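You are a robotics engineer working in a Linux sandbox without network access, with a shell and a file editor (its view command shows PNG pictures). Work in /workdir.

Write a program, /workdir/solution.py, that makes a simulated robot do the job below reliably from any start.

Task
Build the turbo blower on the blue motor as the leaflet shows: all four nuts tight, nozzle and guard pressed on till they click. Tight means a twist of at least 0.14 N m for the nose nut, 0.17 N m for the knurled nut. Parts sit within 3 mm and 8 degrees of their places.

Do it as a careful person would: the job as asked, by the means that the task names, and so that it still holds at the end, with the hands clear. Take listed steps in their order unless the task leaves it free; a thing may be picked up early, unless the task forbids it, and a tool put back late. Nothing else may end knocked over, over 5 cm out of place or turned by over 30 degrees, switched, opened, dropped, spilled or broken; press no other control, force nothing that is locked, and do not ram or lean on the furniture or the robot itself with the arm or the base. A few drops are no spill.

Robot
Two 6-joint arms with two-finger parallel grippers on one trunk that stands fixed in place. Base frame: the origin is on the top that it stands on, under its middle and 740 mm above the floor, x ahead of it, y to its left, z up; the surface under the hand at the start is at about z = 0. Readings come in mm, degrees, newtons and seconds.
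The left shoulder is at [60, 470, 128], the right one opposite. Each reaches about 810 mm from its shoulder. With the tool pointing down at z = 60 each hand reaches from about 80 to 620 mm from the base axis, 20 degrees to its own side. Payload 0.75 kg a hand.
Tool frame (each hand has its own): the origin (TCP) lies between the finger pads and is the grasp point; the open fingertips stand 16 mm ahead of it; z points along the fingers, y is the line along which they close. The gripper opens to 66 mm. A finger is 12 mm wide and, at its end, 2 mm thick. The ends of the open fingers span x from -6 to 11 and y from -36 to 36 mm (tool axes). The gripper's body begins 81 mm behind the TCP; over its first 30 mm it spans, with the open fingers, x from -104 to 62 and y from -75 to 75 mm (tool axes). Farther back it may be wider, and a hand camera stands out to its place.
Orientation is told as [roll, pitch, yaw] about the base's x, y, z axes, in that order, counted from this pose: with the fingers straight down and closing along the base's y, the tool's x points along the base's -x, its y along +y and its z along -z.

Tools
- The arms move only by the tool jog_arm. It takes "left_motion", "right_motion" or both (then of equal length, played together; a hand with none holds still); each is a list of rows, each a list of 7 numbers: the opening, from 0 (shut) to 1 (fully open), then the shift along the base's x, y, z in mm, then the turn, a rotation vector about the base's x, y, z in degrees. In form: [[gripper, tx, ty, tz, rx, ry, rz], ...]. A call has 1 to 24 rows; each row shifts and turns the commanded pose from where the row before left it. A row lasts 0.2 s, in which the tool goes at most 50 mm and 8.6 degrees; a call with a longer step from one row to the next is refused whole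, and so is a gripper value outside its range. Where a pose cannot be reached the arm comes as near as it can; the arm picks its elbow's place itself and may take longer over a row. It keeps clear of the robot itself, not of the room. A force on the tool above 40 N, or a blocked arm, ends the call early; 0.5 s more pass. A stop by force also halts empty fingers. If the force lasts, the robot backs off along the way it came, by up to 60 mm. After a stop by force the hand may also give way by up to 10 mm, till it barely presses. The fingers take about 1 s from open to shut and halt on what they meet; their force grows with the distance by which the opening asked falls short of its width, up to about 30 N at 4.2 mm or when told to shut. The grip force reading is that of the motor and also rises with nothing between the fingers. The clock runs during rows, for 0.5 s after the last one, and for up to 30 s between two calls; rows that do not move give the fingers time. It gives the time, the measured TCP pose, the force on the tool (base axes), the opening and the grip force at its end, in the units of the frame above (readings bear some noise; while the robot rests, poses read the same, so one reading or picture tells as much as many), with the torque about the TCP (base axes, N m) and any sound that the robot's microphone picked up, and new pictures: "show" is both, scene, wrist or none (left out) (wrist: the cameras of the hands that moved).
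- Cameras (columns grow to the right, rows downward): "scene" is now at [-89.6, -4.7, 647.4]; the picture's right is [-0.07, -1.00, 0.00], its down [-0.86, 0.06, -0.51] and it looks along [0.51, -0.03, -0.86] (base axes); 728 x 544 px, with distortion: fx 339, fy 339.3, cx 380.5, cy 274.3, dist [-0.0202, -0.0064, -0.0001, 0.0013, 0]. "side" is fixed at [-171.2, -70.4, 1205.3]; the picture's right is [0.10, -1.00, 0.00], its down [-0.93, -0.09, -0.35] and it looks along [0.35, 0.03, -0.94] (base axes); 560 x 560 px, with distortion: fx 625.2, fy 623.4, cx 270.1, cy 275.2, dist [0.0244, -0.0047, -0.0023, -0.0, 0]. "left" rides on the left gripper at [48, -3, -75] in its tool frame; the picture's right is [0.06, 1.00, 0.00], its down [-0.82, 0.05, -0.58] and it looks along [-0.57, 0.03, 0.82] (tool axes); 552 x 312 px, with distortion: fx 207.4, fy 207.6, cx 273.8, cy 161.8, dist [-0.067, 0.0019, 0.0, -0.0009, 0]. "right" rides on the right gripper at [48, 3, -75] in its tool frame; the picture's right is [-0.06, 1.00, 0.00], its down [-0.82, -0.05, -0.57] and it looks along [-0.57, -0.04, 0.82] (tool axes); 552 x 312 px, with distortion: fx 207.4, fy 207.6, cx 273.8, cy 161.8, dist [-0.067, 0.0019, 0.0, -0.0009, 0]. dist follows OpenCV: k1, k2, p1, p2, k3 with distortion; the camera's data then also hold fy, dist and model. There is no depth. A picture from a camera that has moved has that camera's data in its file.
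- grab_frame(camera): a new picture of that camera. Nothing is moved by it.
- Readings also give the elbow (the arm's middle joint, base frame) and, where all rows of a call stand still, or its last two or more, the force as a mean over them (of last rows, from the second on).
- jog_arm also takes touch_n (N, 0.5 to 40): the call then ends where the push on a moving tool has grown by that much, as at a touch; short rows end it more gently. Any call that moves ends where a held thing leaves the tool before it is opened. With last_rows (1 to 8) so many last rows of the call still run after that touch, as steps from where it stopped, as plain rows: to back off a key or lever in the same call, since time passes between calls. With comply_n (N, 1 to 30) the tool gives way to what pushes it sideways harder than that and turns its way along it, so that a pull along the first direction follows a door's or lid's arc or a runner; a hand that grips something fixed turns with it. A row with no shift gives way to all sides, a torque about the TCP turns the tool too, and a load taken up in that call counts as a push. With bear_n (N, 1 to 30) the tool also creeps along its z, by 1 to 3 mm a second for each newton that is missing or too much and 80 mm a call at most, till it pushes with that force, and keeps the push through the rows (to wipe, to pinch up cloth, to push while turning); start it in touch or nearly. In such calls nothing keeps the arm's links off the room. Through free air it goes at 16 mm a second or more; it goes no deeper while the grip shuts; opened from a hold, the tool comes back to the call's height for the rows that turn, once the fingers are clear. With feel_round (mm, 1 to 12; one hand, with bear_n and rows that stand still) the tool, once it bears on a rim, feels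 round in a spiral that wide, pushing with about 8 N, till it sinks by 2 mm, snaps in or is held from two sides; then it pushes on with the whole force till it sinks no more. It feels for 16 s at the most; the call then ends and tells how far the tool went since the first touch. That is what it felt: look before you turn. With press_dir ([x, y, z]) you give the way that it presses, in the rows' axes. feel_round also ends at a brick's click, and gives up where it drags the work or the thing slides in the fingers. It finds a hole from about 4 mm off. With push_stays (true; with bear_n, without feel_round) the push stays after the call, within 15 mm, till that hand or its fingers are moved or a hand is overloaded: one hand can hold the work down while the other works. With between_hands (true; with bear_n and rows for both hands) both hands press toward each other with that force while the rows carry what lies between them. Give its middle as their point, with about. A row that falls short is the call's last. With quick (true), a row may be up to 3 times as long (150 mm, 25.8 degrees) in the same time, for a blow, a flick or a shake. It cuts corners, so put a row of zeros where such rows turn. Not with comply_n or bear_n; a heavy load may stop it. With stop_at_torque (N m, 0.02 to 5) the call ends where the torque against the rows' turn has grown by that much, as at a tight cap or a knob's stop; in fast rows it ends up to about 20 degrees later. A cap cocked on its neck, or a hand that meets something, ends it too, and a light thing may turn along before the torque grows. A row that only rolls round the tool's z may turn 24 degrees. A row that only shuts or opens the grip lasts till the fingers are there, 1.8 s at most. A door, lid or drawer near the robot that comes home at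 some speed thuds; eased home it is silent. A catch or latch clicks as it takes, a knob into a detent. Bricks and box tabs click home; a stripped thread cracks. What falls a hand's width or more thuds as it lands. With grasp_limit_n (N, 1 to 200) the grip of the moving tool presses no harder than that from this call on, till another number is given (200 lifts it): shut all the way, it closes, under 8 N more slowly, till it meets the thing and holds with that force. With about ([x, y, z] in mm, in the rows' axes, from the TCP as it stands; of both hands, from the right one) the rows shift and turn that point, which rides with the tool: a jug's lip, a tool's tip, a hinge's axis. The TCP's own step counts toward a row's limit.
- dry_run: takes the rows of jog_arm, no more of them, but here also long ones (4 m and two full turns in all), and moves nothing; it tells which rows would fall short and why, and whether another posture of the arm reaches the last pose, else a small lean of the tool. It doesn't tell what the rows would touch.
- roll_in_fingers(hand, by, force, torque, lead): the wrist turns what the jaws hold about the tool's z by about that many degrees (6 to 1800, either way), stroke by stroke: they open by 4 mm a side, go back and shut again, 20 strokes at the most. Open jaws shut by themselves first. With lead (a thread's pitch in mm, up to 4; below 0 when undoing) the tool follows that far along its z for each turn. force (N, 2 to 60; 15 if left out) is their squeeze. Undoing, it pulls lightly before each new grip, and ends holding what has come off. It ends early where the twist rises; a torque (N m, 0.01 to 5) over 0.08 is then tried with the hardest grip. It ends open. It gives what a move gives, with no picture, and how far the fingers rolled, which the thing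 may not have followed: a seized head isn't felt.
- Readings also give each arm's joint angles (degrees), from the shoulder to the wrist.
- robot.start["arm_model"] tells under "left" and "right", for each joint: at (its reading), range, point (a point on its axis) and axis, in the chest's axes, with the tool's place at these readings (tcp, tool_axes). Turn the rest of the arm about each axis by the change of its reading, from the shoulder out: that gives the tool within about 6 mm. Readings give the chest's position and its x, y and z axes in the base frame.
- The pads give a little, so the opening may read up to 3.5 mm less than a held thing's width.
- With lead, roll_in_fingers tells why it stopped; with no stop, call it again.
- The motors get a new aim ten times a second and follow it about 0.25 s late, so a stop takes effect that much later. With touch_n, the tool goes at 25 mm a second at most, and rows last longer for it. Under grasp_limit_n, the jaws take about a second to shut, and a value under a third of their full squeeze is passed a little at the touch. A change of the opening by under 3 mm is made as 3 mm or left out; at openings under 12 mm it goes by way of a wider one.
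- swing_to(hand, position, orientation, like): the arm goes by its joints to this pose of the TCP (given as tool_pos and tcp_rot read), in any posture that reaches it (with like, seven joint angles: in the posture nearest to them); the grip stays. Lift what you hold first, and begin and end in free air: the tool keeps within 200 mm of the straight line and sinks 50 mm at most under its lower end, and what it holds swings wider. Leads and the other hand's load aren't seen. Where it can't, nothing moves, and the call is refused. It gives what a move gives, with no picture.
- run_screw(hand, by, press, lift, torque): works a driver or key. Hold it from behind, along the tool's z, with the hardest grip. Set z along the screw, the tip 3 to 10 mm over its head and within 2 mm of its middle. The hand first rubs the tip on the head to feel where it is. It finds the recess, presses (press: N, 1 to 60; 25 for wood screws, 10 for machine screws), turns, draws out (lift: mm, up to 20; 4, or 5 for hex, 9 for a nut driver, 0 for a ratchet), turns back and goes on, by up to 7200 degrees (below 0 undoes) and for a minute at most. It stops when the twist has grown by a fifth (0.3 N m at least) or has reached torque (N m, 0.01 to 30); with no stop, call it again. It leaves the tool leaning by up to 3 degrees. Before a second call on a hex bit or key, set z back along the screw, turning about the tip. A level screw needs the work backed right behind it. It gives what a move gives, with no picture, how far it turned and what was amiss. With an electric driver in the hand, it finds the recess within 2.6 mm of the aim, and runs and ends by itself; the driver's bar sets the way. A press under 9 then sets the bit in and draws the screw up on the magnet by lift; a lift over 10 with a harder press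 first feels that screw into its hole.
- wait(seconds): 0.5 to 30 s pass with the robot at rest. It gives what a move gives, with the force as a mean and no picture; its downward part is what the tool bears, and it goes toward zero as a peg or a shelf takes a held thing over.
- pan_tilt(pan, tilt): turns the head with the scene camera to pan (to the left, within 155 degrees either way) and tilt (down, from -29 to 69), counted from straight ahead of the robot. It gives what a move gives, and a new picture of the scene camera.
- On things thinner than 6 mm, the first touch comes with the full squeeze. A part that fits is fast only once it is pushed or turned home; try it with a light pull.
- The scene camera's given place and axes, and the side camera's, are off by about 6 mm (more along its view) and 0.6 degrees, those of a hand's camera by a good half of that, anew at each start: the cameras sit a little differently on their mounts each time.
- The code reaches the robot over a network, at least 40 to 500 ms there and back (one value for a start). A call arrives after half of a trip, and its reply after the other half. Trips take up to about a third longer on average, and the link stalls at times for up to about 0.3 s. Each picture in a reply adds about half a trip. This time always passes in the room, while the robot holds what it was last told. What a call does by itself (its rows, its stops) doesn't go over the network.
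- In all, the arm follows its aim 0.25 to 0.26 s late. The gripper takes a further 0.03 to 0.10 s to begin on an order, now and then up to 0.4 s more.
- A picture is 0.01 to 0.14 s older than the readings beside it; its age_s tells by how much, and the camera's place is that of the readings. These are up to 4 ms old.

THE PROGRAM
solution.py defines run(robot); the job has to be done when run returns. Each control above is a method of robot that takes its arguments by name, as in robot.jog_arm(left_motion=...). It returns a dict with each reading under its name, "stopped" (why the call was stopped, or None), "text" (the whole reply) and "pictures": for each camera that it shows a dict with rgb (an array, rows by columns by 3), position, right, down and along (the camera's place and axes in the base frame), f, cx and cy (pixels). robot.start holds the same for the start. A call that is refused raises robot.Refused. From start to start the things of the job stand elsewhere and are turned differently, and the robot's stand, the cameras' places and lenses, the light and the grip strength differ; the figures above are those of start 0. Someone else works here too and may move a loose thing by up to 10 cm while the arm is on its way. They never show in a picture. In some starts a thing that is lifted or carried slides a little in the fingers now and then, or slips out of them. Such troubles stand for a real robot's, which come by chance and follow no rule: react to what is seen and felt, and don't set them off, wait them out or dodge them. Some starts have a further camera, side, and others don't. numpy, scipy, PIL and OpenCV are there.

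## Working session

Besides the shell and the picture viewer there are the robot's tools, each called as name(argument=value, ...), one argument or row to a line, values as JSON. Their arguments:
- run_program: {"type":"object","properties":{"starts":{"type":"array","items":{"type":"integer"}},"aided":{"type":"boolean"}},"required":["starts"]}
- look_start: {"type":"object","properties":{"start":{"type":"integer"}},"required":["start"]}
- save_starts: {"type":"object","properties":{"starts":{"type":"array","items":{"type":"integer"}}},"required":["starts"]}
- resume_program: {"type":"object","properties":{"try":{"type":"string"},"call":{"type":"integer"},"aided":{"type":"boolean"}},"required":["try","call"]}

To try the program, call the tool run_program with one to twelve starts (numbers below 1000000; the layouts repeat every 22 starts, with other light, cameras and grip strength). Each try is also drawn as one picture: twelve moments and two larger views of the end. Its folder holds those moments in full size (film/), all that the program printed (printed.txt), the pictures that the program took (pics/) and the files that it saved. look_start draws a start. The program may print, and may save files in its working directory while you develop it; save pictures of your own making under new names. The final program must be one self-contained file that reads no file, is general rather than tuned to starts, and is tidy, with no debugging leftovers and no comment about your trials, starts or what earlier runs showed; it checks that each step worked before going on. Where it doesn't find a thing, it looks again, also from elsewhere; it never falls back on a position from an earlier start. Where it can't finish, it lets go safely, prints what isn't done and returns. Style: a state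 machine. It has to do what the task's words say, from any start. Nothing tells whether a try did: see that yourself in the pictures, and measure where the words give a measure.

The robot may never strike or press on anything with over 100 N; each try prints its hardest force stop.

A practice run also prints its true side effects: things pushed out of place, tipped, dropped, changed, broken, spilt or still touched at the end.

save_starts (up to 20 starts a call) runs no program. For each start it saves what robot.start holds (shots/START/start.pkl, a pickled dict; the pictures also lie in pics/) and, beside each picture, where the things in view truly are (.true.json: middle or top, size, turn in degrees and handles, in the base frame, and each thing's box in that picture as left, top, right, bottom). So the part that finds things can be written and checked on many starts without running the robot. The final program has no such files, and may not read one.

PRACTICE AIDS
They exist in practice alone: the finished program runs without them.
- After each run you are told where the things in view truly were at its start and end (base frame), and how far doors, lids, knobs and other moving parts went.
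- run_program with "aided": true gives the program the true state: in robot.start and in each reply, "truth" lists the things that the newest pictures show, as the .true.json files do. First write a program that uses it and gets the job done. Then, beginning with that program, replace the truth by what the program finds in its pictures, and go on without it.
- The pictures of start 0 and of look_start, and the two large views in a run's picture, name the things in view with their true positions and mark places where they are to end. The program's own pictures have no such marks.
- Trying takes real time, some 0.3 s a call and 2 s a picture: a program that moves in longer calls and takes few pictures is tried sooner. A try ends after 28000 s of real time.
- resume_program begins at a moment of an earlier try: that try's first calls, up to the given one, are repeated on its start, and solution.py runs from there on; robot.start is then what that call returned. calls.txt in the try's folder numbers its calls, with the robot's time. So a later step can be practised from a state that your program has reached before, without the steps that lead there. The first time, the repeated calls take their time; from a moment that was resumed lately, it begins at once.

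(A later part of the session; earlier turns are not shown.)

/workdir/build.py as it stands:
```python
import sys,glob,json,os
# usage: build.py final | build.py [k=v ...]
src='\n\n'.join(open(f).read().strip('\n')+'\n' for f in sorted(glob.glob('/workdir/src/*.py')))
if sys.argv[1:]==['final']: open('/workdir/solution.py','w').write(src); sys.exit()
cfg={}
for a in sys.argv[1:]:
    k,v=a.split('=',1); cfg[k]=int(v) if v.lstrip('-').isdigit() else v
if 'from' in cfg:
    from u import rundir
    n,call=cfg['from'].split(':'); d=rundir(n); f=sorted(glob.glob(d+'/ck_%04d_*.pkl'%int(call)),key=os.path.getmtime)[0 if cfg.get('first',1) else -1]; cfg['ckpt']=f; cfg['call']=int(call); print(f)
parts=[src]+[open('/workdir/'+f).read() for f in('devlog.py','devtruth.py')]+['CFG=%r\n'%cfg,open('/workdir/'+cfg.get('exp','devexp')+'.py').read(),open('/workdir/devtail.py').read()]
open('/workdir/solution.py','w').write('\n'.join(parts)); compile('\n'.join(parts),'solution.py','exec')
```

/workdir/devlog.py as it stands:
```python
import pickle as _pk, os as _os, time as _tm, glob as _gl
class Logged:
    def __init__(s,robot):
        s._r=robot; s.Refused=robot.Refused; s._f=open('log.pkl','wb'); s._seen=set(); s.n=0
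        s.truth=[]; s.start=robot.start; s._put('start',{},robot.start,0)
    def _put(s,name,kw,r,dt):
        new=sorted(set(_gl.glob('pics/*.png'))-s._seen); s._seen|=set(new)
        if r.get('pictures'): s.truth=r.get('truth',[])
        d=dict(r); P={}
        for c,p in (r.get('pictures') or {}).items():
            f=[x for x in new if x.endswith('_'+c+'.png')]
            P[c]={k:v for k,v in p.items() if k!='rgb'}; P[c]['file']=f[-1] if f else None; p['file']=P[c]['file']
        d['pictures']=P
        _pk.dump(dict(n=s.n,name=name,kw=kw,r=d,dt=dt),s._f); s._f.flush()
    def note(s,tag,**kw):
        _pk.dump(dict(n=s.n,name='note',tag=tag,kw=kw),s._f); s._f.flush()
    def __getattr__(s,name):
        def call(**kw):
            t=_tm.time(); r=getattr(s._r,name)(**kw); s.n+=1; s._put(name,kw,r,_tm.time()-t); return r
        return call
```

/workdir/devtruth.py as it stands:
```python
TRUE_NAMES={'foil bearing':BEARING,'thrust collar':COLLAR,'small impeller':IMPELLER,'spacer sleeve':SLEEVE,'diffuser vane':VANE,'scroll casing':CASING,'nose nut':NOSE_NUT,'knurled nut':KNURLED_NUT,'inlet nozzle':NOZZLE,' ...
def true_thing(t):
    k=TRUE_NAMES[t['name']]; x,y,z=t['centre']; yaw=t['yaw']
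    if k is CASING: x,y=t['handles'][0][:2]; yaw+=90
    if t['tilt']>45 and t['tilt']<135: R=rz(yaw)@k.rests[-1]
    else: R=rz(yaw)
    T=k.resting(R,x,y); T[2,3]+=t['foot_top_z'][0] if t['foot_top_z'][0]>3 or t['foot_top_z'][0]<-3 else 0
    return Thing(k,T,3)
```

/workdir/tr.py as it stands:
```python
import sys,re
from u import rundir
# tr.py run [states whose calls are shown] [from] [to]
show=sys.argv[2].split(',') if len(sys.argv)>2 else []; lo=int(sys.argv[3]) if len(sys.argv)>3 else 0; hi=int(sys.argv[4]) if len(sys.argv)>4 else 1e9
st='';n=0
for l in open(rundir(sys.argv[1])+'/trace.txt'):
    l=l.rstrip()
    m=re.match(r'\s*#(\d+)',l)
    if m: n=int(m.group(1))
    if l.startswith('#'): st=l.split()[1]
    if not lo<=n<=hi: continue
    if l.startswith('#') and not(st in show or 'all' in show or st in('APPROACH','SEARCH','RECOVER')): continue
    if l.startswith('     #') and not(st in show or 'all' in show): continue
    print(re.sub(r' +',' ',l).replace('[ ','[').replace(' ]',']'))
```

```bash
cd /workdir && python build.py from=36_5:854 && python tr.py 36_5 all 815 870 | cut -c1-200 | head -70
```

```text
/workdir/runs/036_start5/ck_0854_RECOVER.pkl
 #815 r rows 1 w 31.5 gf 0 F [-12. -24. -10.] at [265. 48. 169.]
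 on_motor knurled nut share 0.89 n 89 seen 1.00 [-0.1 -0.1 -0.7 0. -0.1 0.] near 0.89 far 0.90 [0.4 0.2 -1.5 0.3 -0.2 -0.] at [264.7 50.8 130.1] TRUE c[259. 52. 131.] z[122. 140.] yaw -82 tilt 0
#815 NEXT knurled nut left 3 cpu 85
#816 APPROACH knurled nut left 3 cpu 86
 #817 r rows 24 w 65.7 gf 0 F [12. 1. 7.] at [289. -470. 291.]
 #819 l rows 35 w 35.3 gf 0 F [-1. -2. 6.] at [194. 52. 70.]
 examine knurled nut share 0.78 n 78 seen 1.00 [-0.3 0.6 -0.5 0. 0.1 -0.] at [227.9 53.5 8.3] TRUE c[222. 54. 9.] z[0. 18.] yaw 152 tilt 0
#819 GRASP knurled nut left 3 cpu 88
 #820 l rows 6 w 35.3 gf 0 F [-0. -4. 6.] rel [-1. -1.4 -12.1 0.3 -0. 0.]
 sharpen knurled nut share 0.75 n 56 seen 1.00 [0. -0.2 -0.7 0. 0. -0.] at [227.9 53.3 7.6] TRUE c[222. 54. 9.] z[0. 18.] yaw 152 tilt 0
 #821 l rows 4 w 35.3 gf 0 F [-0. -4. 5.] rel [-1. -1. 1.3 0.2 -0.1 -0.2]
 #822 l rows 3 w 22.4 gf 34 F [-2. 7. 4.] rel [-1.3 -2. 3.5 0.4 -0.2 0.]
 #823 l rows 2 w 22.4 gf 33 F [0. 0. -10.] rel [0.3 -2.6 0.3 0.6 -0.3 0.3]
 #824 l rows 8 w 22.4 gf 33 F [1. 1. -10.] rel [0.1 -0.5 -51.6 0.4 -0.2 0.2]
 in_hand knurled nut share 0.60 n 43 seen 1.00 [-0.5 -0.2 -0.9 0.2 -0. -0.2] near 0.60 far 0.73 [-2.1 -0.2 -1.1 -0.1 5.8 0.2] at [202.2 53.7 56.3] TRUE c[197. 55. 58.] z[49. 67.] yaw 150 tilt 0
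#824 CARRY knurled nut left 3 cpu 88
 #825 l rows 16 w 0.0 gf 25 F [-1. 5. -2.] rel [15.9 -37.6 85.8 0.1 2.2 -42.6] stopped in row 6 (left hand): the held thing left the tool
!! stopped in row 6 (left hand): the held thing left the tool; the commanded pose is now the measured one
#825 RECOVER knurled nut left 3 cpu 89
 #827 l rows 3 w 0.0 gf 26 F [0. -3. -0.] rel [15.8 -37.3 85.6 0. 2.3 -42.4]
 #828 l rows 3 w 36.1 gf 0 F [-1. -2. 0.] at [185. 54. 106.]
#828 NEXT knurled nut left 3 cpu 89
#829 SEARCH knurled nut left 3 cpu 89
 #831 l rows 30 w 66.1 gf 0 F [10. -0. 3.] at [288. 470. 291.]
 stock pics/888_scene.png +nut[230 154]
#832 NEXT knurled nut left 3 cpu 90
#833 APPROACH knurled nut left 3 cpu 91
 #835 l rows 28 w 36.1 gf 0 F [0. 2. 5.] at [225. 152. 79.]
 examine knurled nut share 0.65 n 66 seen 1.00 [-0.4 -0.2 -0.9 0. -0. -0.] at [234. 155.7 7.9]
#835 GRASP knurled nut left 3 cpu 92
 #836 l rows 6 w 36.1 gf 0 F [0. -2. 7.] rel [0.7 -0.7 -13.4 0.2 -0.1 0.]
 sharpen knurled nut share 0.78 n 79 seen 1.00 [0.2 -0.1 -2.7 -0. 0.1 0.] at [234.3 155.6 5.3]
 #837 l rows 4 w 36.1 gf 0 F [0. -3. 7.] rel [0.5 -1. 1.3 0.1 -0. 0.3]
 #838 l rows 3 w 22.4 gf 33 F [-3. 2. 7.] rel [0.5 -1.3 1.8 0.3 -0. 0.1]
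 #839 l rows 2 w 22.4 gf 34 F [-0. -1. -9.] rel [1.3 -0.9 -3.5 0.3 0.2 0.1]
 #840 l rows 8 w 22.4 gf 33 F [-1. 0. -9.] rel [0.2 -1.1 -54.1 0.1 -0.1 0.1]
 in_hand knurled nut share 0.76 n 76 seen 1.00 [-1.2 -0.9 -5.3 1.8 -2.3 0.3] near 0.45 far 0.76 [-1.2 -0.9 -5.3 1.8 -2.3 0.3] at [228.9 152.9 58.2] TRUE c[224. 154. 65.] z[56. 74.] yaw 176 tilt 180
#840 CARRY knurled nut left 3 cpu 92
 #841 l rows 14 w 22.4 gf 33 F [-18. 24. -11.] rel [-1. -0.3 25.7 -0.1 0.2 0.1]
 in_hand knurled nut share 0.80 n 80 seen 1.00 [-0. 0.1 -0. -0.2 -0. -0.1] near 0.80 far 0.81 [-0.1 -0. -0.1 -0.6 -0.1 -0.2] at [391.4 45.6 156.6] TRUE c[387. 47. 163.] z[154. 173.] yaw 131 tilt 177
#841 INSERT knurled nut left 3 cpu 92
 #842 l rows 3 w 22.4 gf 33 F [14. -19. 4.] rel [-1.3 -0.1 13.5 -0. 0.5 -0.1]
 #843 l rows 2 w 22.4 gf 33 F [-16. 19. -8.] rel [-0. 0. 23.8 0.1 0. -0.]
 #844 l rows 2 w 22.4 gf 33 F [18. -24. 7.] rel [0.1 0.2 17.7 0.3 0.3 0.]
 #845 l rows 9 w 22.4 gf 33 F [18. -22. 11.] rel [1.4 0. 8.1 0.1 -0.5 -0.]
 in_hand knurled nut share 0.72 n 72 seen 1.00 [-0. 0.1 0. -0.1 0. -0.1] near 0.72 far 0.70 [-0.7 -0.4 0.1 -2. 3.7 -0.1] at [393.4 44.2 138.9] TRUE c[389. 45. 146.] z[136. 156.] yaw 131 tilt 178
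#845 TIGHTEN knurled nut left 3 cpu 92
 #846 l rows 3 w 32.7 gf 0 F [-10. 14. -7.] tips [4.6 2.5 23.2] tw 0.02 rolled 142 thud
 #847 l rows 2 w 32.7 gf 0 F [20. -25. 6.] tips [-0.6 0.5 9.5] tw -0.03 rolled 142
!! the left arm does not come to its aim
#847 RECOVER knurled nut left 3 cpu 92
#848 RELEASE knurled nut left 3 cpu 92
 #849 l rows 4 w 32.7 gf 0 F [-17. 22. -10.] at [390. 45. 170.]
#849 CHECK knurled nut left 3 cpu 92
 #850 l rows 1 w 32.7 gf 0 F [-16. 22. -9.] at [390. 45. 170.]
 on_motor knurled nut share 0.25 n 25 seen 1.00 [0.1 -0.5 0. 0.2 0. -0.] near 0.25 far 0.29 [1.2 0.7 -2.2 -0.2 0.5 0.] at [391.1 44.6 138.4]
 #852 l rows 42 w 65.4 gf 0 F [17. -21. 8.] at [422. 59. 209.]
 on_motor knurled nut share 0.25 n 25 seen 1.00 [0.4 0.2 -0. 0. 0.2 -0.] near 0.25 far 0.34 [-0.6 0. -8.7 0.2 0.3 -0.] at [391.8 44.9 138.3]
 #853 l rows 18 w 65.4 gf 0 F [11. -2. 6.] at [290. 471. 291.]
 #854 r rows 19 w 65.7 gf 0 F [-18. -20. -7.] at [406. 9. 202.]
 on_motor knurled nut share 0.19 n 19 seen 1.00 [-0.2 -0.1 0. 0.1 -0.2 0.] near 0.19 far 0.25 [0.3 -0.2 -10.1 0.1 0.3 -0.] at [391.1 45.1 138.4]
!! the knurled nut is not in its seat
#854 RECOVER knurled nut left 3 cpu 93
#854 NEXT knurled nut left 3 cpu 93
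 stock pics/911_scene.png +nut[497 -46]
#855 APPROACH knurled nut left 3 cpu 94
 #856 r rows 24 w 35.7 gf 0 F [-2. -1. 5.] at [491. -55. 77.]
 examine knurled nut share 0.62 n 63 seen 1.00 [0.9 0.2 -1.7 0.1 -0. -0.] at [494.7 -47.9 7.1] TRUE c[490. -45. 9.] z[0. 18.] yaw -28 tilt 180
#856 GRASP knurled nut left 3 cpu 94
 #857 r rows 6 w 35.7 gf 0 F [3. 2. 6.] rel [-2. -2.4 -13.4 0.2 0.4 -0.1]
```

resume_program(
  try="runs/036_start5",
  call=854,
  aided=true,
)

```text
start 5: the program ran to its end; ended at 2382 s after 141 calls; force stops 5, the hardest at 40 N; side effects: none; picture: runs/039_start5/film.png
truly, at the start (base frame, mm): foil bearing middle [219.0, 409.0, 11.0], turned 39.0 degrees; thrust collar middle [121.0, 98.0, 8.0], turned 174.0 degrees; small impeller middle [208.0, 188.0, 23.0], turned 108.0 degrees; spacer sleeve middle [445.0, 306.0, 8.0], turned 74.0 degrees; diffuser vane middle [226.0, 106.0, 12.0], turned -55.0 degrees; diffuser vane middle [282.0, 470.0, 12.0], turned 79.0 degrees; diffuser vane middle [386.0, 430.0, 3.0], turned -124.0 degrees; diffuser vane middle [434.0, 139.0, 12.0], turned 76.0 degrees; diffuser vane middle [446.0, 185.0, 12.0], turned -86.0 degrees; diffuser vane middle [420.0, -6.0, 12.0], turned 89.0 degrees; diffuser vane middle [430.0, -75.0, 12.0], turned -170.0 degrees; scroll casing middle [427.0, -431.0, 35.0], turned -86.0 degrees; nose nut middle [188.0, -415.0, 10.0], turned 59.0 degrees; knurled nut middle [222.0, 54.0, 9.0], turned 152.0 degrees; knurled nut middle [162.0, -240.0, 9.0], turned 98.0 degrees; knurled nut middle [467.0, -16.0, 9.0], turned 15.0 degrees
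truly, at the end (base frame, mm): foil bearing middle [320.0, 0.0, 59.0], turned 130.0 degrees; thrust collar middle [320.0, 0.0, 78.0], turned 173.0 degrees; small impeller middle [320.0, 1.0, 108.0], turned -19.0 degrees; spacer sleeve middle [320.0, 0.0, 138.0], turned -64.0 degrees; diffuser vane middle [320.0, -52.0, 88.0], turned -31.0 degrees; diffuser vane middle [280.0, -33.0, 88.0], turned -81.0 degrees; diffuser vane middle [343.0, 47.0, 88.0], turned 125.0 degrees; diffuser vane middle [269.0, 11.0, 88.0], turned -132.0 degrees; diffuser vane middle [298.0, 47.0, 88.0], turned 176.0 degrees; diffuser vane middle [371.0, 12.0, 88.0], turned 73.0 degrees; diffuser vane middle [361.0, -32.0, 88.0], turned 21.0 degrees; scroll casing middle [317.0, -8.0, 119.0], turned -90.0 degrees; nose nut middle [320.0, 0.0, 158.0], turned -112.0 degrees; knurled nut middle [386.0, 46.0, 131.0], turned -48.0 degrees; knurled nut middle [259.0, 52.0, 131.0], turned -82.0 degrees; knurled nut middle [341.0, -77.0, 131.0], turned -171.0 degrees
end DONE left 0 built 18 calls 995 [] 0
```

```bash
cd /workdir && cat src/d_parts.py src/h_plan.py
```

```text
# ---------------------------------------------------------------- the motor and its parts

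PLATE_HEIGHT, PLATE_RADIUS, RECESS_RADIUS = 82.5, 92.8, 31.8
SHAFT_STEP, SHAFT_TOP, STUD_TOP, SLOT_DEPTH = 3.2, 72.5, 53.0, 6.5  # over and under the plate's top
CASING_SEAT, LUG_TOP, INLET_TOP = 1.5, 38.0, 70.0
STUD_ANGLES = (35, 140, -75)
STUDS = [shift(*80 * spokes(angle)) for angle in STUD_ANGLES]
SLOTS = [pose(rz(13 + i * 360 / 7)) @ pose(rz(60), (52, 0, 0)) for i in range(7)]
SLOT_EDGES = Edges.join([outline_edges(wedge(15.3, 1.85, 4.9, 3, 12), DARK).moved(slot) for slot in SLOTS])
PLATE = Drawing(Edges.join([SLOT_EDGES, Edges.circle(PLATE_RADIUS, 0, GREY, 4), Edges.circle(RECESS_RADIUS, 0, ANY, 3)]))

UPRIGHT, LYING, INVERTED = np.eye(3), ry(90), rx(180)
LOOSE, GENTLE, FIRM = 4, 14, 200  # limits of the grip's force


def drum(radius, bottom, top, top_radius=None):
    ring = spokes(np.linspace(0, 360, 12 if radius < 15 else 24, endpoint=False))
    return np.concatenate([radius * ring + bottom * UP, (top_radius or radius) * ring + top * UP])


def block(x, y, z):
    return np.array([(a, b, c) for a in x for b in y for c in z], float)


class Kind:
    """A sort of part, with its origin in the middle of its underside.
    hulls: convex pieces of it; the fingers close on the first, where it is `width` wide, at the height `tips`.
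    rests: the ways it can lie on the bench. Either end of a reversible part may be its top."""

    def __init__(self, name, paint, shape, hulls, width, tips, rests=(UPRIGHT,), reversible=False, round_=True, squeeze=FIRM):
        self.name, self.paint, self.shape, self.hulls = name, paint, shape, hulls
        self.width, self.tips, self.rests, self.reversible, self.round = width, tips, rests, reversible, round_
        self.squeeze = squeeze
        self.points = np.concatenate(hulls)
        self.height, self.radius = self.points[:, 2].max(), norm(self.points[:, :2]).max()
        self.middle = 0.5 * self.height * UP

    def resting(self, rotation, x=0.0, y=0.0):
        """The pose in which it lies on the bench, so turned, with its middle over x, y."""
        middle = rotation @ self.middle
        return pose(rotation, (x - middle[0], y - middle[1], -(self.points @ rotation[2]).min()))


def tube(radius, bore, height, cue):
    return Turned([(bore, 0), (radius, 0), (radius, height), (bore, height)],
                  [(radius, height, ANY), (radius, 0, cue), (bore, height, DARK), (bore, 0, DARK)], [(1, cue)])


def casing_shape():
    body = Turned([(24.6, 21), (69.9, 0), (69.9, 20.6), (58, 42), (28, 42), (28, INLET_TOP), (24.6, INLET_TOP)],
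                  [(28, INLET_TOP, ANY), (24.6, INLET_TOP, DARK), (69.9, 20.6, GREY, True)], step=2.5)
    lug = Turned([(4.5, 0), (10, 0), (10, LUG_TOP), (4.5, LUG_TOP)], [(10, LUG_TOP, ANY), (4.5, LUG_TOP, DARK)])
    return Group([(body, np.eye(4))] + [(lug, stud) for stud in STUDS])


def nose_shape():
    dome = [(9.7 * np.cos(a), 11.5 + 14.9 * np.sin(a)) for a in np.radians([25, 50, 70, 90])]
    return Turned([(3.5, 0), (9.95, 0), (9.95, 12.5)] + dome + [(0, 12), (3.5, 12)], [(9.95, 0, ORANGE, True), (3.5, 0, DARK)],
                  [(i, ORANGE) for i in range(1, 6)], 1.2)


VANE_SHAPE, SEATED_VANE_SHAPE = (Prism(wedge(15, 1.55, 4.3, 3, 12.2), bottom, 23.6, ORANGE) for bottom in (0, SLOT_DEPTH + 2))

BEARING = Kind("foil bearing", Paint.BRASS, tube(12.7, 6.3, 22, BRASS), [drum(13, 0, 22)], 26, 14,
               (UPRIGHT, LYING), reversible=True, squeeze=GENTLE)
COLLAR = Kind("thrust collar", Paint.BLACK,
              Turned([(6.4, 0), (18, 0), (18, 5.2), (10.9, 5.2), (10.9, 15.6), (6.4, 15.6)],
                     [(18, 0, DARK), (18, 5.2, ANY), (10.9, 15.6, ANY), (10.9, 5.2, ANY), (6.4, 15.6, DARK)], [(1, DARK)]),
              [drum(11, 5, 15.6), drum(18, 0, 5.2)], 22, 8.5)
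VANE = Kind("diffuser vane", Paint.ORANGE, VANE_SHAPE, [np.concatenate([VANE_SHAPE.low, VANE_SHAPE.high])], 8, 12,
            (UPRIGHT, ry(-6) @ rx(90)), reversible=True, round_=False)
IMPELLER = Kind("impeller", Paint.SILVER,
                Turned([(3.7, 0), (36.2, 0), (36.2, 4.4), (7, 20), (7, 44.6), (3.7, 44.6)],
                       [(36.2, 4.4, GREY), (3.7, 44.6, DARK), (7, 44.6, ANY)]),
                [drum(7, 30, 44.6), drum(36.2, 0, 5), drum(36, 5, 32, 22)], 14, 36.5)
SLEEVE = Kind("spacer sleeve", Paint.SILVER, tube(8, 3.65, 14.6, ANY), [drum(8, 0, 14.6)], 16, 6.5,
              (UPRIGHT, LYING), reversible=True)
NOSE_NUT = Kind("nose nut", Paint.RED, nose_shape(), [np.concatenate([drum(10, 0, 15), drum(7.5, 21, 26.3, 2)])], 20, 6.5,
                (UPRIGHT, LYING))
CASING = Kind("scroll casing", Paint.SILVER, casing_shape(),
              [drum(28, 42, INLET_TOP), drum(70, 0, 21), drum(66, 21, 44, 54), block((-88, 5), (-66, -41), (22, 48))]
              + [carry(stud, drum(10, 0, LUG_TOP)) for stud in STUDS], 56, 49, round_=False)
KNURLED_NUT = Kind("knurled nut", Paint.BRASS,
                   Turned([(4.05, 0), (8, 0), (8, 4.8), (11.75, 4.8), (11.75, 17.7), (4.05, 17.7)],
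                          [(11.75, 17.7, ANY), (11.75, 4.8, ANY), (8, 0, ANY), (4.05, 17.7, DARK), (4.05, 0, DARK)], [(3, BRASS)]),
                   [drum(11.8, 4.8, 17.7), drum(8, 0, 4.8)], 23.5, 9.5, (UPRIGHT, LYING, INVERTED))
NOZZLE = Kind("nozzle", Paint.BLACK,
              Turned([(21.6, 0), (24, 0), (24, 9.5), (28.1, 9.5), (29.7, 35), (26.7, 35)],
                     [(29.7, 35, DARK, True), (26.7, 35, DARK), (28.1, 9.5, DARK, True), (21.6, 0.3, ANY)]),
              [drum(28, 9, 35, 29.7), drum(24, 0, 9)], 58, 22, (UPRIGHT, LYING, INVERTED))
GUARD = Kind("guard", Paint.YELLOW,
             Turned([(0, 0), (33, 0), (33, 9), (7.5, 9), (7.5, 23.6), (0, 23.6)],
                    [(33, 0, BRASS), (33, 9, BRASS, True), (7.5, 23.6, ANY)], [(1, BRASS)]),
             [drum(7.5, 9, 23.6), drum(33, 0, 9)], 15, 13)
KINDS = [BEARING, COLLAR, VANE, IMPELLER, SLEEVE, NOSE_NUT, CASING, KNURLED_NUT, NOZZLE, GUARD]


class Thing:
    """A part somewhere in the base frame, resting on a level. clarity: how well it was seen, in pixels a millimetre."""

    def __init__(self, kind, frame, level=0.0):
        self.kind, self.pose, self.level = kind, frame, level
        self.clarity, self.moves, self.failed_grips = 0.0, 0, []

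    @property
    def middle(self):
        return carry(self.pose, self.kind.middle)

    @property
    def hulls(self):
        return [carry(self.pose, hull) for hull in self.kind.hulls]

    @property
    def upright(self):
        return self.pose[2, 2] > 0.9

    @property
    def flat(self):
        return self.kind is VANE and not self.upright


# ---------------------------------------------------------------- the leaflet's steps, and how to hold each part

def tipped(back, height, tilt, yaw=0.0, aside=0.0):
    """A vane's pose in its slot's frame: its thin end drawn back from the slot's, at this height and tipped down."""
    return shift(back - 15, aside, height) @ pose(rz(yaw) @ ry(-tilt)) @ shift(15)


class Step:
    """One part to fit. seats: its poses on the motor, of which any free one will do. It first meets the motor `entry` mm
    above its seat, and left to itself it `stays` so far above it. A nut is then turned till it has the twist `needed`;
    for a part that is pressed home, `pressing` is the fingers' opening and the height on the part where they end."""

    def __init__(self, kind, seats, entry, stays=0.0, needed=0.0, pressing=None, clicks=False):
        self.kind, self.seats, self.entry, self.stays = kind, seats, entry, stays
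        self.needed, self.pressing, self.clicks = needed, pressing, clicks
        self.lead_in = tipped(11, entry + 5, 8) if kind is VANE else shift(z=entry + 5)


def on_shaft(kind, height, **options):
    return Step(kind, [shift(z=height)], SHAFT_TOP - height, **options)


NUT_SEAT, NOZZLE_SEAT, GUARD_SEAT = CASING_SEAT + np.array([LUG_TOP, INLET_TOP - 10.3, INLET_TOP + 19])
STEPS = ([on_shaft(BEARING, -34.5, stays=7, pressing=(17.5, 22)), on_shaft(COLLAR, -12.5)]
         + [Step(VANE, [slot @ shift(z=-SLOT_DEPTH) for slot in SLOTS], SLOT_DEPTH, pressing=(1, VANE.height))] * 7
         + [on_shaft(IMPELLER, SHAFT_STEP), on_shaft(SLEEVE, 48), on_shaft(NOSE_NUT, 62.8, stays=6, needed=0.14),
            on_shaft(CASING, CASING_SEAT)]
         + [Step(KNURLED_NUT, [stud @ shift(z=NUT_SEAT) for stud in STUDS], STUD_TOP - NUT_SEAT, stays=7.5, needed=0.17)] * 3
         + [Step(NOZZLE, [shift(z=NOZZLE_SEAT)], 9, stays=1, pressing=(40, 27), clicks=True),
            Step(GUARD, [shift(z=GUARD_SEAT)], 7, stays=2, pressing=(5, 23.6), clicks=True)])
BACK_OFF = 55.0
TURNS = np.array([pose(rz(angle)) for angle in range(0, 360, 15)])


class Grips:
    """The ways to hold a kind of part, as the tool's poses in its frame. The tool comes from one of its sides,
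    slanting about the line along which the fingers close, and in a tight place also rolled."""

    def __init__(self, kind):
        nut = kind in (NOSE_NUT, KNURLED_NUT)
        sides = [a + b for a in range(0, 360, 90) for b in (-20, 0, 20)] if kind is VANE else range(0, 360, 15)
        steepest = 140 if len(kind.rests) > 1 else 50
        slants = sorted([*range(-steepest, steepest + 1, 10), -5, 5])
        rolls = (-24, -12, 0, 12, 24) if kind.width < 40 else (0,)
        self.side, self.slant, self.roll = np.reshape(np.meshgrid(sides, slants, rolls), (3, -1))
        askew = np.abs(wrap(4 * self.side) / 4) * (kind is VANE)
        self.lengthwise = (kind is VANE) & (np.abs(np.sin(np.radians(self.side))) > 0.7)
        self.widths = np.where(self.lengthwise, 30, kind.width + askew / 5)
        self.plain = (self.roll == 0) & (askew == 0)
        self.fitting = self.plain & ~self.lengthwise & (np.abs(self.slant) <= (10 if nut or kind in (NOZZLE, GUARD) else 40))
        self.risk = (self.roll / 12) ** 2 + askew / 10 * (1 + 3 * self.lengthwise) + self.lengthwise
        if kind is CASING:  # the studs' lugs must show beside the fingers
            self.risk += 3 * (np.abs(wrap(self.side[:, None] + 180 - STUD_ANGLES)).min(1) < 28)
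        wide = kind.points[norm(kind.points[:, :2]) > self.widths.max() / 2 + 3]
        shelf = SLOT_DEPTH + 3.5 if kind is VANE else wide[:, 2].max() + 3.5 if len(wide) else -9
        dip = 5 * np.abs(np.sin(np.radians(self.slant))) + kind.width / 2 * np.abs(np.sin(np.radians(self.roll)))
        self.tools = np.tile(np.eye(4), (len(self.side), 1, 1))
        self.tools[:, :3, :3] = about(2, self.side) @ about(1, self.slant) @ about(0, self.roll) @ DOWN
        self.tools[:, 0, 3] = 5 * (kind is VANE) * ~self.lengthwise  # by its thick end, which is the last to go into a slot
        self.tools[:, 2, 3] = np.maximum(kind.tips + 2, shelf + dip)
        self.risk[self.tools[:, 2, 3] > kind.height - 2] = np.inf
        self.tools = self.tools @ shift(0 if nut else -3, 0, -14)


GRIPS = {kind: Grips(kind) for kind in KINDS}


def opening_for(width):
    return min(width + 12, FULL_OPENING)


def tilt_of(tools):
    return np.degrees(np.arccos(np.clip(-tools[..., 2, 2], -1, 1)))


def remoteness(tools, other):
    """How far poses are from another, a degree counting as a millimetre."""
    cosine = ((tools[..., :3, :3] * other[:3, :3]).sum((-1, -2)) - 1) / 2
    return norm(tools[..., :3, 3] - other[:3, 3]) + np.degrees(np.arccos(np.clip(cosine, -1, 1)))


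def tightness(gap):
    return np.where(gap > 0.8, 4 * np.clip(1 - gap / 9, 0, 1) ** 2, np.inf)


def kept_above(tools, width, level):
    """The same poses, raised as far as needed to keep the fingertips' corners just over a level."""
    corners = block((-1.6, 8.5), (-width / 2 - 1, width / 2 + 1), (16,))
    tools = tools.copy()
    tools[..., 2, 3] += np.maximum(level + 0.2 - placed(tools, corners)[..., 2].min(-1), 0)
    return tools


def reach_costs(arm, solids, tools, opening, outside=None):
    """How awkward it is to work in each of these poses and to come straight from a pose outside; infinite if impossible."""
    outside = tools @ shift(z=-BACK_OFF) if outside is None else outside
    costs = np.where(tilt_of(tools) < 62, (tilt_of(tools) / 35) ** 2, np.inf)
    away = lambda share: (tools + share * (outside - tools))[np.isfinite(costs)]
    for share, weight in ((0, 1), (1, 0.5)):
        if np.isfinite(costs).any():
            costs[np.isfinite(costs)] += weight * arm.strain(away(share))
    gap = np.min([gaps(solids, away(share), hand_balls(opening)) for share in (0, 0.15, 0.35, 0.6, 1)], 0)
    costs[np.isfinite(costs)] += tightness(gap)
    return costs


def stances(kind, frame):
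    """The poses that describe a part as it lies: a reversible one may count either end as its top."""
    other = frame @ pose(INVERTED, kind.height * UP)
    return [stance for stance in (frame, other) if stance[2, 2] > -0.7] if kind.reversible else [frame]


def squared(kind, hold):
    """The pose in the fingers of a part that has turned till it lies flat against their pads."""
    across = hold[1, :3]
    flat = unit(across * (1, 1, 0)) if kind is not VANE else np.sign(across) * (np.abs(across) == np.abs(across).max())
    axis = hold[:3, :3] @ unit(np.cross(flat, across))
    return shift(*FINGERTIPS) @ pose(turn(axis * angle_between(flat, across))) @ shift(*-FINGERTIPS) @ hold


class Choice:
    """An arm, its tool's pose and the part's pose that goes with it."""

    def __init__(self, cost=np.inf, arm=None, tool=None, part=None, width=0.0, seat=None):
        self.cost, self.arm, self.tool, self.part, self.width, self.seat = cost, arm, tool, part, width, seat

    def __lt__(self, other):
        return self.cost < other.cost


def presser(arms, solids, spot, opening):
    """The arm and the tool's pose in which the fingers' ends best push straight down on a spot, and that point of them."""
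    choices = []
    for arm, slant in itertools.product(arms, range(-12, 13, 3)):
        tip = np.array([3.5 - np.clip(slant, -4, 4), 0, 16])
        tools = shift(*spot) @ TURNS @ pose(ry(slant) @ DOWN) @ shift(*-tip)
        cramped = np.clip(7 - gaps(solids, shift(z=3) @ tools, hand_balls(opening)), 0, 7) / 2
        costs = (arm.strain(tools) + arm.strain(shift(z=20) @ tools) / 4 + remoteness(tools, arm.tool) / 1000
                 + cramped + (slant / 8) ** 2 + norm(spot - SHOULDERS[arm.side]) / 80)
        choices.append((Choice(costs.min(), arm, tools[costs.argmin()]), tip))
    return min(choices, key=lambda entry: entry[0])


class Planner:
    """Chooses how to take a loose part, and where to put it: into a seat, or onto the bench to be taken anew."""

    def __init__(self, arms, room, step, seats, thing):
        self.arms, self.step, self.kind, self.thing = arms, step, step.kind, thing
        self.solids = room.solids(without=thing)
        self.seats = [(seat, room.motor @ seat) for seat in seats]
        self.grips = grips = GRIPS[self.kind]
        self.fitting = {arm: np.full(len(grips.tools), np.inf) for arm in arms}
        for arm, fitting in self.fitting.items():
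            fitting[grips.fitting] = np.min([self.seat_costs(arm, frame, grips.tools[grips.fitting])
                                             for _, frame in self.seats], 0)
            for slant in set(grips.slant) if self.kind.round else ():
                fitting[grips.fitting & (grips.slant == slant)] = fitting[grips.slant == slant].min()
        self.detour = min(fitting.min() for fitting in self.fitting.values()) + 2 + 2 * thing.moves

    def seat_costs(self, arm, parts, tools):
        """parts: poses of the seated part; tools: poses of the tool in the part's frame."""
        lift = max(0, 9 - self.kind.tips - self.step.seats[0][2, 3])
        return 2 * reach_costs(arm, self.solids, shift(z=lift) @ parts @ tools, self.kind.width + 3,
                               shift(z=7) @ parts @ self.step.lead_in @ tools)

    def grip(self, frame, level, plain):
        grips, choices = self.grips, [Choice()]
        standing = (tilt_of(grips.tools) / 35) ** 2 + tightness(gaps([], grips.tools, hand_balls(30)))
        standing = np.where(tilt_of(grips.tools) < 62, standing, 9).clip(0, 9)
        for arm, stance, width in itertools.product(self.arms, stances(self.kind, frame), set(grips.widths)):
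            tools = stance @ grips.tools
            even = np.abs(tools[:, 2, 1]) < np.sin(np.radians(np.abs(grips.roll) + 9))
            these = np.flatnonzero((grips.widths == width) & even & (grips.plain if plain else ~grips.plain))
            tools = kept_above(tools[these], width, level)
            costs = (reach_costs(arm, self.solids, tools, opening_for(width))
                     + (grips.risk + np.minimum(self.fitting[arm], self.detour + standing))[these])
            if self.kind is VANE and stance[2, 2] < 0.7:
                costs += (tilt_of(tools) / 22) ** 2  # slanted fingertips get little of its thin end
            tools, costs = tools[np.isfinite(costs)], costs[np.isfinite(costs)]
            if len(costs):
                costs += self.drawbacks(arm, tools, carry(stance, self.kind.middle))
                choices.append(Choice(costs.min(), arm, tools[costs.argmin()], stance, width))
        return min(choices)

    def drawbacks(self, arm, tools, middle):
        """For each grip: that the part is out of sight on the way in, that the hand is elsewhere, that it has failed."""
        outside = tools @ shift(z=-BACK_OFF)
        unseen = sight_gaps(self.solids, middle, (outside @ arm.mount)[:, :3, 3]) < min(self.kind.radius / 2, 6)
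        elsewhere = np.minimum(remoteness(outside, arm.aimed) / 60, 0.7)
        failed = sum(remoteness(tools, tool) < 25 for tool in self.thing.failed_grips)
        return 2.5 * unseen + elsewhere + 1.5 * failed

    def take(self):
        thing = self.thing
        choice = self.grip(thing.pose, thing.level, True)
        if choice.cost < self.detour + 1 or thing.flat:
            return choice
        return min(choice, self.grip(thing.pose, thing.level, False))

    def shove(self):
        """The shut fingers' pose behind the part, and the part's pose at a better place to which they can push it."""
        thing, points = self.thing, np.concatenate(self.thing.hulls)
        moves = (spokes(range(0, 360, 15)) * np.reshape((30, 55), (2, 1, 1))).reshape(-1, 3)
        room = distances(self.solids, points + np.linspace(0, 1, 6)[:, None, None, None] * moves[:, None]).min((2, 3))
        moves = moves[room[1:].min(0) > np.minimum(room[0] - 1, 2)]
        room = distances(self.solids, thing.middle + moves[:, None] + np.outer((0, 35, 70), UP)).min((1, 2))
        moves, room = (values[np.argsort(-room)[:20]] for values in (moves, np.minimum(room, 60)))
        costs = [min(self.grip(shift(*move) @ thing.pose, thing.level, True).cost, self.detour + 16) for move in moves] - room / 12
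        choices = [Choice()]
        for i in np.argsort(costs):
            if costs[i] < min(choices).cost:
                choices += [self.pusher(arm, moves[i], costs[i]) for arm in self.arms]
        return min(choices)

    def pusher(self, arm, move, cost):
        """The best way for one arm to push the part so far with the very ends of its fingers."""
        thing, balls, way = self.thing, hand_balls(0), unit(move)
        own = np.array([solid(hull) for hull in thing.hulls])
        tools = shift(*thing.middle[:2], thing.level - 20) @ leaning(np.random.default_rng(thing.moves), 700, 180, 45)
        tools = kept_above(tools @ shift(*-FINGERTIPS), 2, thing.level + 1.5)
        tools = tools[arm.strain(tools) < 2]
        if not len(tools):
            return Choice()
        backs = np.arange(0, self.kind.radius + 25, 2.0)
        clear = [(distances(own, placed(tools, balls) - back * way).min(-1) - balls[:, 3]).min(-1) > 5 for back in backs]
        backs = backs[np.argmax(clear, 0)]
        tools[:, :3, 3] -= backs[:, None] * way
        costs = (cost + (backs - backs.min()) / 3 + 3 * (thing.flat and thing.pose[:3, 0] @ way > 0.5)
                 + reach_costs(arm, np.concatenate([self.solids, own]), tools, 0)
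                 + reach_costs(arm, self.solids, shift(*move + 5 * way) @ tools, 0)
                 + tightness(gaps(self.solids, shift(*move / 2) @ tools, balls)))
        return Choice(costs.min(), arm, tools[costs.argmin()], shift(*move) @ thing.pose)

    def into_seat(self, arm, hold):
        choices = [Choice()]
        slant = tilt_of(inv(hold))
        lengthwise = self.kind is VANE and abs(hold[1, 0]) > 0.5
        if slant < (14 if self.step.needed or self.step.clicks else 46) and not lengthwise:
            for seat, frame in self.seats:
                parts = frame @ (TURNS if self.kind.round else TURNS[:1])
                costs = self.seat_costs(arm, parts, inv(hold))
                choices.append(Choice(costs.min(), arm, parts[costs.argmin()] @ inv(hold), parts[costs.argmin()], seat=seat))
        return min(choices)

    def free_spots(self, arm):
        """Places on the bench with room for the part and the fingers, well apart, the most handy first."""
        spots = grid_of(450, 15) + (300, 0, 0)
        spots = spots[(spots[:, 0] > 60) & (spots[:, 0] < 460)]
        room = distances(self.solids, spots[:, None] + np.outer((5, 40, 75), UP)).min((1, 2)) - self.kind.radius
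        spots, room = spots[room > 12], room[room > 12]
        far = {other: norm(spots[:, :2] - SHOULDERS[other.side][:2]) for other in self.arms}
        stretch = {other: np.clip((d - 430) / 110, 0, None) ** 2 + np.clip((280 - d) / 60, 0, None) ** 2
                   for other, d in far.items()}
        worry = (stretch[arm] + np.min([stretch[other] + min(self.fitting[other].min(), 20) for other in self.arms], 0)
                 + 4 * np.clip(1 - room / 80, 0, 1) ** 2 + norm(spots - arm.tool[:3, 3]) / 600)
        chosen = []
        for spot in spots[np.argsort(worry)]:
            if all(norm(spot - other) > 45 for other in chosen):
                chosen.append(spot)
                yield spot

    def onto_bench(self, arm, hold, width):
        choices = [Choice()]
        for number, spot in enumerate(self.free_spots(arm)):
            for rest in self.kind.rests[:2]:
                parts = shift(*spot) @ TURNS @ self.kind.resting(rest)
                if self.kind.round and rest is not UPRIGHT:
                    parts = parts @ pose(rz(bearing_of(-hold[1, :2]) + 90))
                    parts = np.concatenate([parts, parts @ pose(rz(180))])
                tools = parts @ inv(hold)
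                costs = reach_costs(arm, self.solids, tools, opening_for(width))
                for i in np.argsort(costs)[:1 if self.kind.round and rest is UPRIGHT else 6]:
                    if np.isfinite(costs[i]):
                        choices.append(Choice(costs[i] + self.grip(parts[i], 0, True).cost, arm, tools[i], parts[i]))
                if np.isfinite(min(choices).cost):
                    break
            if number >= (2 if np.isfinite(min(choices).cost) else 12):
                break
        return min(choices)

    def put(self, arm, hold, width, trusted):
        choice = self.into_seat(arm, hold) if trusted else Choice()
        if choice.cost > self.detour + 0.5:
            aside = self.onto_bench(arm, hold, width)
            aside.cost += 2 + 2 * self.thing.moves
            choice = min(choice, aside)
        return choice
```

```bash
cd /workdir && python tr.py 39_5 x | cut -c1-220 | head -70; grep -c . runs/039_start5/trace.txt; grep -n 'snap' runs/039_start5/trace.txt | cut -c1-200
```

```text
#854 RECOVER knurled nut left 3 cpu 1
 stock pics/921_scene.png +nut[493 -45]
#855 APPROACH knurled nut left 3 cpu 2
 examine knurled nut share 0.76 n 98 seen 1.00 [1.3 1. 17.4 -180. 0. 0.2] at [495.8 -47. 8.6] TRUE c[490. -45. 9.] z[0. 18.] yaw -28 tilt 180
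#856 APPROACH knurled nut left 3 cpu 2
 examine knurled nut share 0.71 n 91 seen 1.00 [0.2 0.6 0.7 0. -0. -0.] at [495.5 -46.7 7.8] TRUE c[490. -45. 9.] z[0. 18.] yaw -28 tilt 180
 sharpen knurled nut share 0.69 n 87 seen 1.00 [-0. 0.2 0.4 -0.1 -0.1 0.] at [495.4 -46.9 7.4] TRUE c[490. -45. 9.] z[0. 18.] yaw -28 tilt 180
 in_hand knurled nut share 0.70 n 86 seen 1.00 [0.7 -0.6 -0.1 0.5 -1.9 1.7] near 0.70 far 0.84 [0.3 -0.3 0.9 6.4 0.9 0.5] at [485.9 -78.1 47.8] TRUE c[480. -77. 50.] z[40. 59.] yaw -27 tilt 180
 in_hand knurled nut share 0.72 n 88 seen 1.00 [-0.1 0.1 0. -0. 0.7 -0.6] near 0.72 far 0.70 [-0.1 0.2 -0.1 0.1 1. -0.8] at [137.5 -43.8 35.2] TRUE c[132. -45. 37.] z[20. 54.] yaw -177 tilt 89
#871 APPROACH knurled nut left 3 cpu 4
 examine knurled nut share 0.44 n 51 seen 1.00 [0.7 0. 3.3 -1.2 -5.4 0.] at [123.4 -42.1 12.] TRUE c[117. -44. 12.] z[-2. 26.] yaw -178 tilt 90
 sharpen knurled nut share 0.90 n 104 seen 1.00 [-1.4 -0.5 -3.1 1.8 8.1 0.] at [123. -45.3 11.2] TRUE c[117. -44. 12.] z[-2. 26.] yaw -178 tilt 90
 in_hand knurled nut share 0.70 n 81 seen 1.00 [0.3 -1. 0.6 -0. 0.2 0.1] near 0.70 far 0.75 [0.5 -2.7 0.3 -0.8 -0.2 -0.] at [133.9 -14.8 54.2] TRUE c[128. -14. 55.] z[41. 69.] yaw -178 tilt 90
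 in_hand knurled nut share 0.79 n 91 seen 1.00 [-0. -1.1 -0.5 0.3 -0.1 -0.1] near 0.79 far 0.77 [0.2 -2.3 -0.8 0.8 -0.1 -0.1] at [135.4 90.3 32.] TRUE c[130. 92. 33.] z[24. 42.] yaw -84 tilt 0
#887 APPROACH knurled nut left 3 cpu 6
 examine knurled nut share 0.98 n 94 seen 1.00 [0.1 0.1 -0.9 -0.1 0. 0.] at [135.6 90.4 7.9] TRUE c[130. 92. 9.] z[0. 18.] yaw -84 tilt 0
 sharpen knurled nut share 0.90 n 86 seen 1.00 [-0.2 0.2 0.2 -0. 0.1 0.] at [135.7 90.6 8.1] TRUE c[130. 92. 9.] z[0. 18.] yaw -84 tilt 0
 in_hand knurled nut share 0.75 n 72 seen 1.00 [-1. -0.9 -0.4 -0. -0.4 0.3] near 0.75 far 0.80 [-0.9 -1. -1. 0.3 -1.7 0.5] at [132.6 92.8 61.4] TRUE c[128. 94. 63.] z[54. 72.] yaw -85 tilt 0
 in_hand knurled nut share 0.78 n 75 seen 1.00 [-0. -0.1 -0.3 0.6 -0.4 -0.] near 0.78 far 0.77 [0.1 0. -0.4 1.3 -1.2 0.] at [391.3 45.4 152.9] TRUE c[386. 47. 155.] z[146. 164.] yaw -41 tilt 1
 in_hand knurled nut share 0.77 n 74 seen 1.00 [-0.3 -0.1 0. -0.2 0.4 -0.1] near 0.77 far 0.76 [-0.8 -0.5 0.3 -2.7 4. 0.1] at [391.2 44.9 137.8] TRUE c[386. 46. 140.] z[130. 150.] yaw -41 tilt 4
 on_motor knurled nut share 0.77 n 62 seen 1.00 [-0.1 0.3 -0.5 -0.1 -0. -0.] near 0.77 far 0.86 [-0.5 0.3 -2. -0.4 -0.6 -0.] at [391.3 45.3 130.4] TRUE c[386. 46. 131.] z[122. 140.] yaw -48 tilt 0
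#950 APPROACH nozzle left 2 cpu 8
 examine nozzle share 0.97 n 290 seen 1.00 [0.1 -0.3 -0.5 0.3 0. -0.] at [318.5 -175. 17.]
 sharpen nozzle share 0.99 n 283 seen 1.00 [0.1 -0.2 -0.1 -0.1 -0. 0.] at [318.5 -175.2 16.9]
 in_hand nozzle share 0.92 n 260 seen 1.00 [0.1 0.5 -0.2 -0.4 -0. -0.1] near 0.92 far 0.92 [0.1 0.5 -0.2 -0.5 -0. -0.1] at [320.9 -184.1 70.3]
 in_hand nozzle share 0.79 n 224 seen 1.00 [0. 0. 0.1 0.2 -0.2 0.2] near 0.79 far 0.80 [0. 0.1 0.1 0.2 -0.2 0.2] at [326.2 -0.3 176.3]
 in_hand nozzle share 0.80 n 227 seen 1.00 [-0. 0. 0. 0. 0.1 -0.1] near 0.80 far 0.80 [-0. 0. 0. 0. 0.1 -0.1] at [325.1 -0.4 165.9]
 in_hand nozzle share 0.74 n 213 seen 1.00 [1.3 -1. 1.1 -1.7 -2.5 1.8] near 0.74 far 0.75 [1.4 -1.1 1.1 -1.9 -2.7 1.8] at [325.6 -0.4 160.5]
 in_hand nozzle share 0.75 n 216 seen 1.00 [0.1 -0. 0. -0.1 -0.2 0.2] near 0.75 far 0.76 [0.1 -0. 0. -0.1 -0.2 0.2] at [325.5 -0.3 160.5]
 on_motor nozzle share 0.95 n 275 seen 1.00 [-0.6 0.3 -0.7 0.4 -0.1 0.] near 0.95 far 0.96 [-0.6 0.2 -0.8 0.4 -0.1 0.] at [325.8 -0.1 160.5]
#972 APPROACH guard left 1 cpu 10
 examine guard share 0.95 n 114 seen 0.86 [-0.9 0.6 2.4 0. 0. 0.] at [556.9 -158.1 14.2]
 sharpen guard share 0.86 n 91 seen 0.76 [-0.1 -0.2 -0.3 0. -0.1 0.] at [556.8 -158.4 13.8]
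 in_hand guard share 0.90 n 85 seen 0.68 [1.3 -0.8 0.1 -1.2 -1. 0.8] near 0.90 far 0.94 [1.3 -0.8 -0.6 0.9 0.7 -0.7] at [549.1 -157.1 66.3]
 in_hand guard share 0.84 n 79 seen 0.68 [-0. 0.1 0.1 -0.1 -0.1 0.2] near 0.84 far 0.87 [-0. 0.1 0.1 0.1 -0.3 -0.1] at [324.7 -1.6 201.3]
 in_hand guard share 0.86 n 81 seen 0.68 [0.1 -0. 0. -0.2 -0.1 0.2] near 0.86 far 0.86 [0.1 -0. 0. -0.2 -0.1 0.2] at [325.4 -0.3 187.5]
 on_motor guard share 0.82 n 87 seen 0.76 [0.9 -0.1 -0.7 0.2 -0.1 -0.] near 0.82 far 0.90 [0.8 -0. -1.1 0.6 0.4 -0.] at [326.4 -0.2 186.9]
 on_motor guard share 0.92 n 72 seen 0.56 [1.1 0.4 0.4 0.2 0.6 -0.] near 0.92 far 0.96 [1. 0.4 0.5 0. 1.3 -0.] at [326.3 0.4 185.2]
197
147:     #966 r rows 3 w 58.5 gf 33 F [ 5. 13.  7.] rel [-1.7  2.3 -1.4  2.1  2.4  0.1] {'bear_n': 4, 'feel_round': 3, 'press_dir': [0, 0, -1]} stopped in row 3 (right hand): it sank and bears again, 
189:     #991 r rows 6 w 6.5 gf 0 F [ -7. -16.   8.] tips [ 3.5 -0.6 23.2] tilt 9   snap 
```

View /workdir/runs/039_start5/film.png

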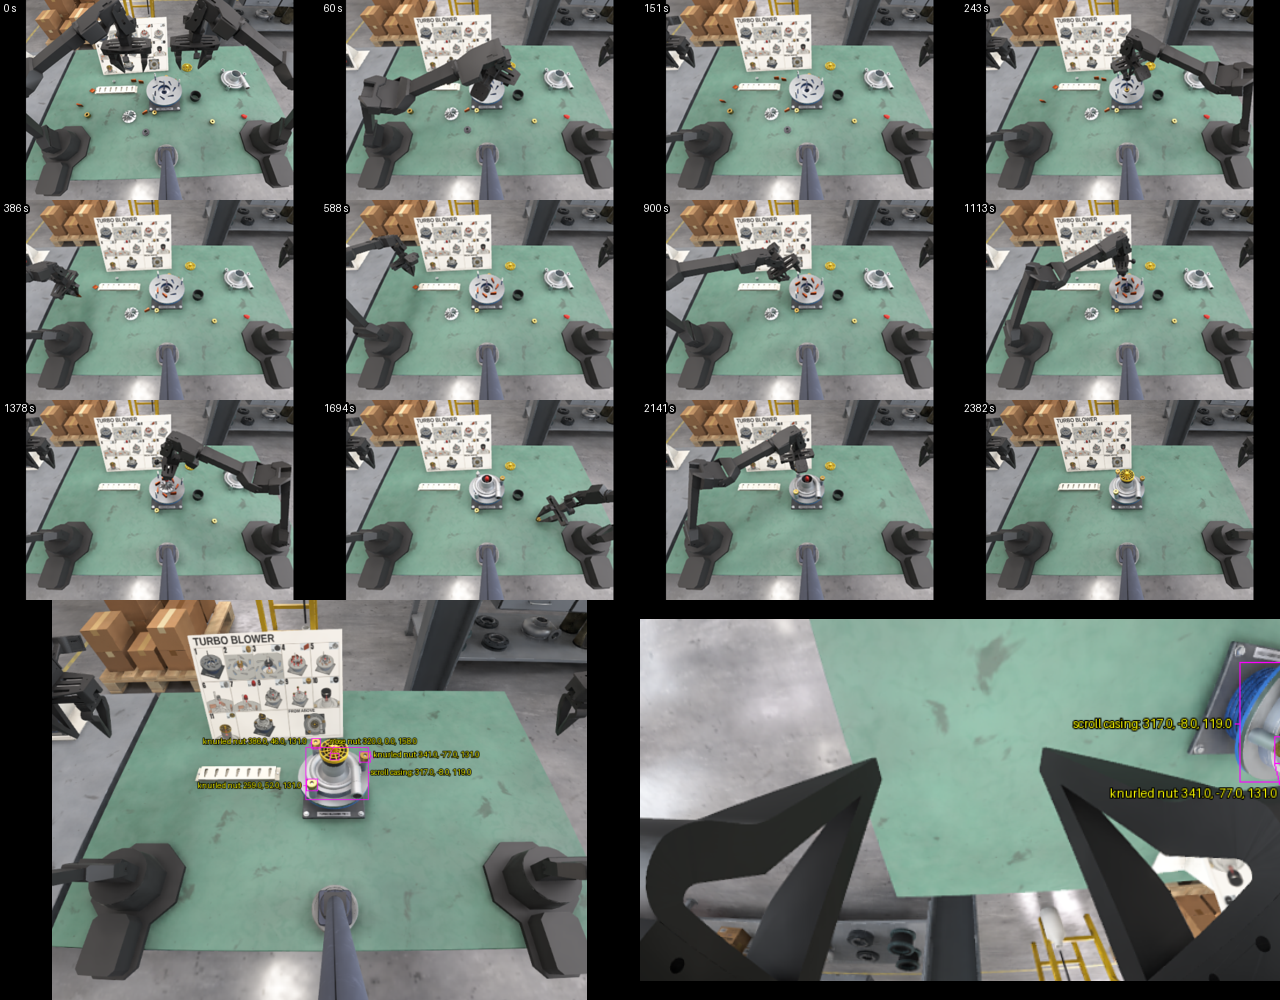

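```bash
cd /workdir && python build.py && cp -r src src_040
```

```text
(no output)
```

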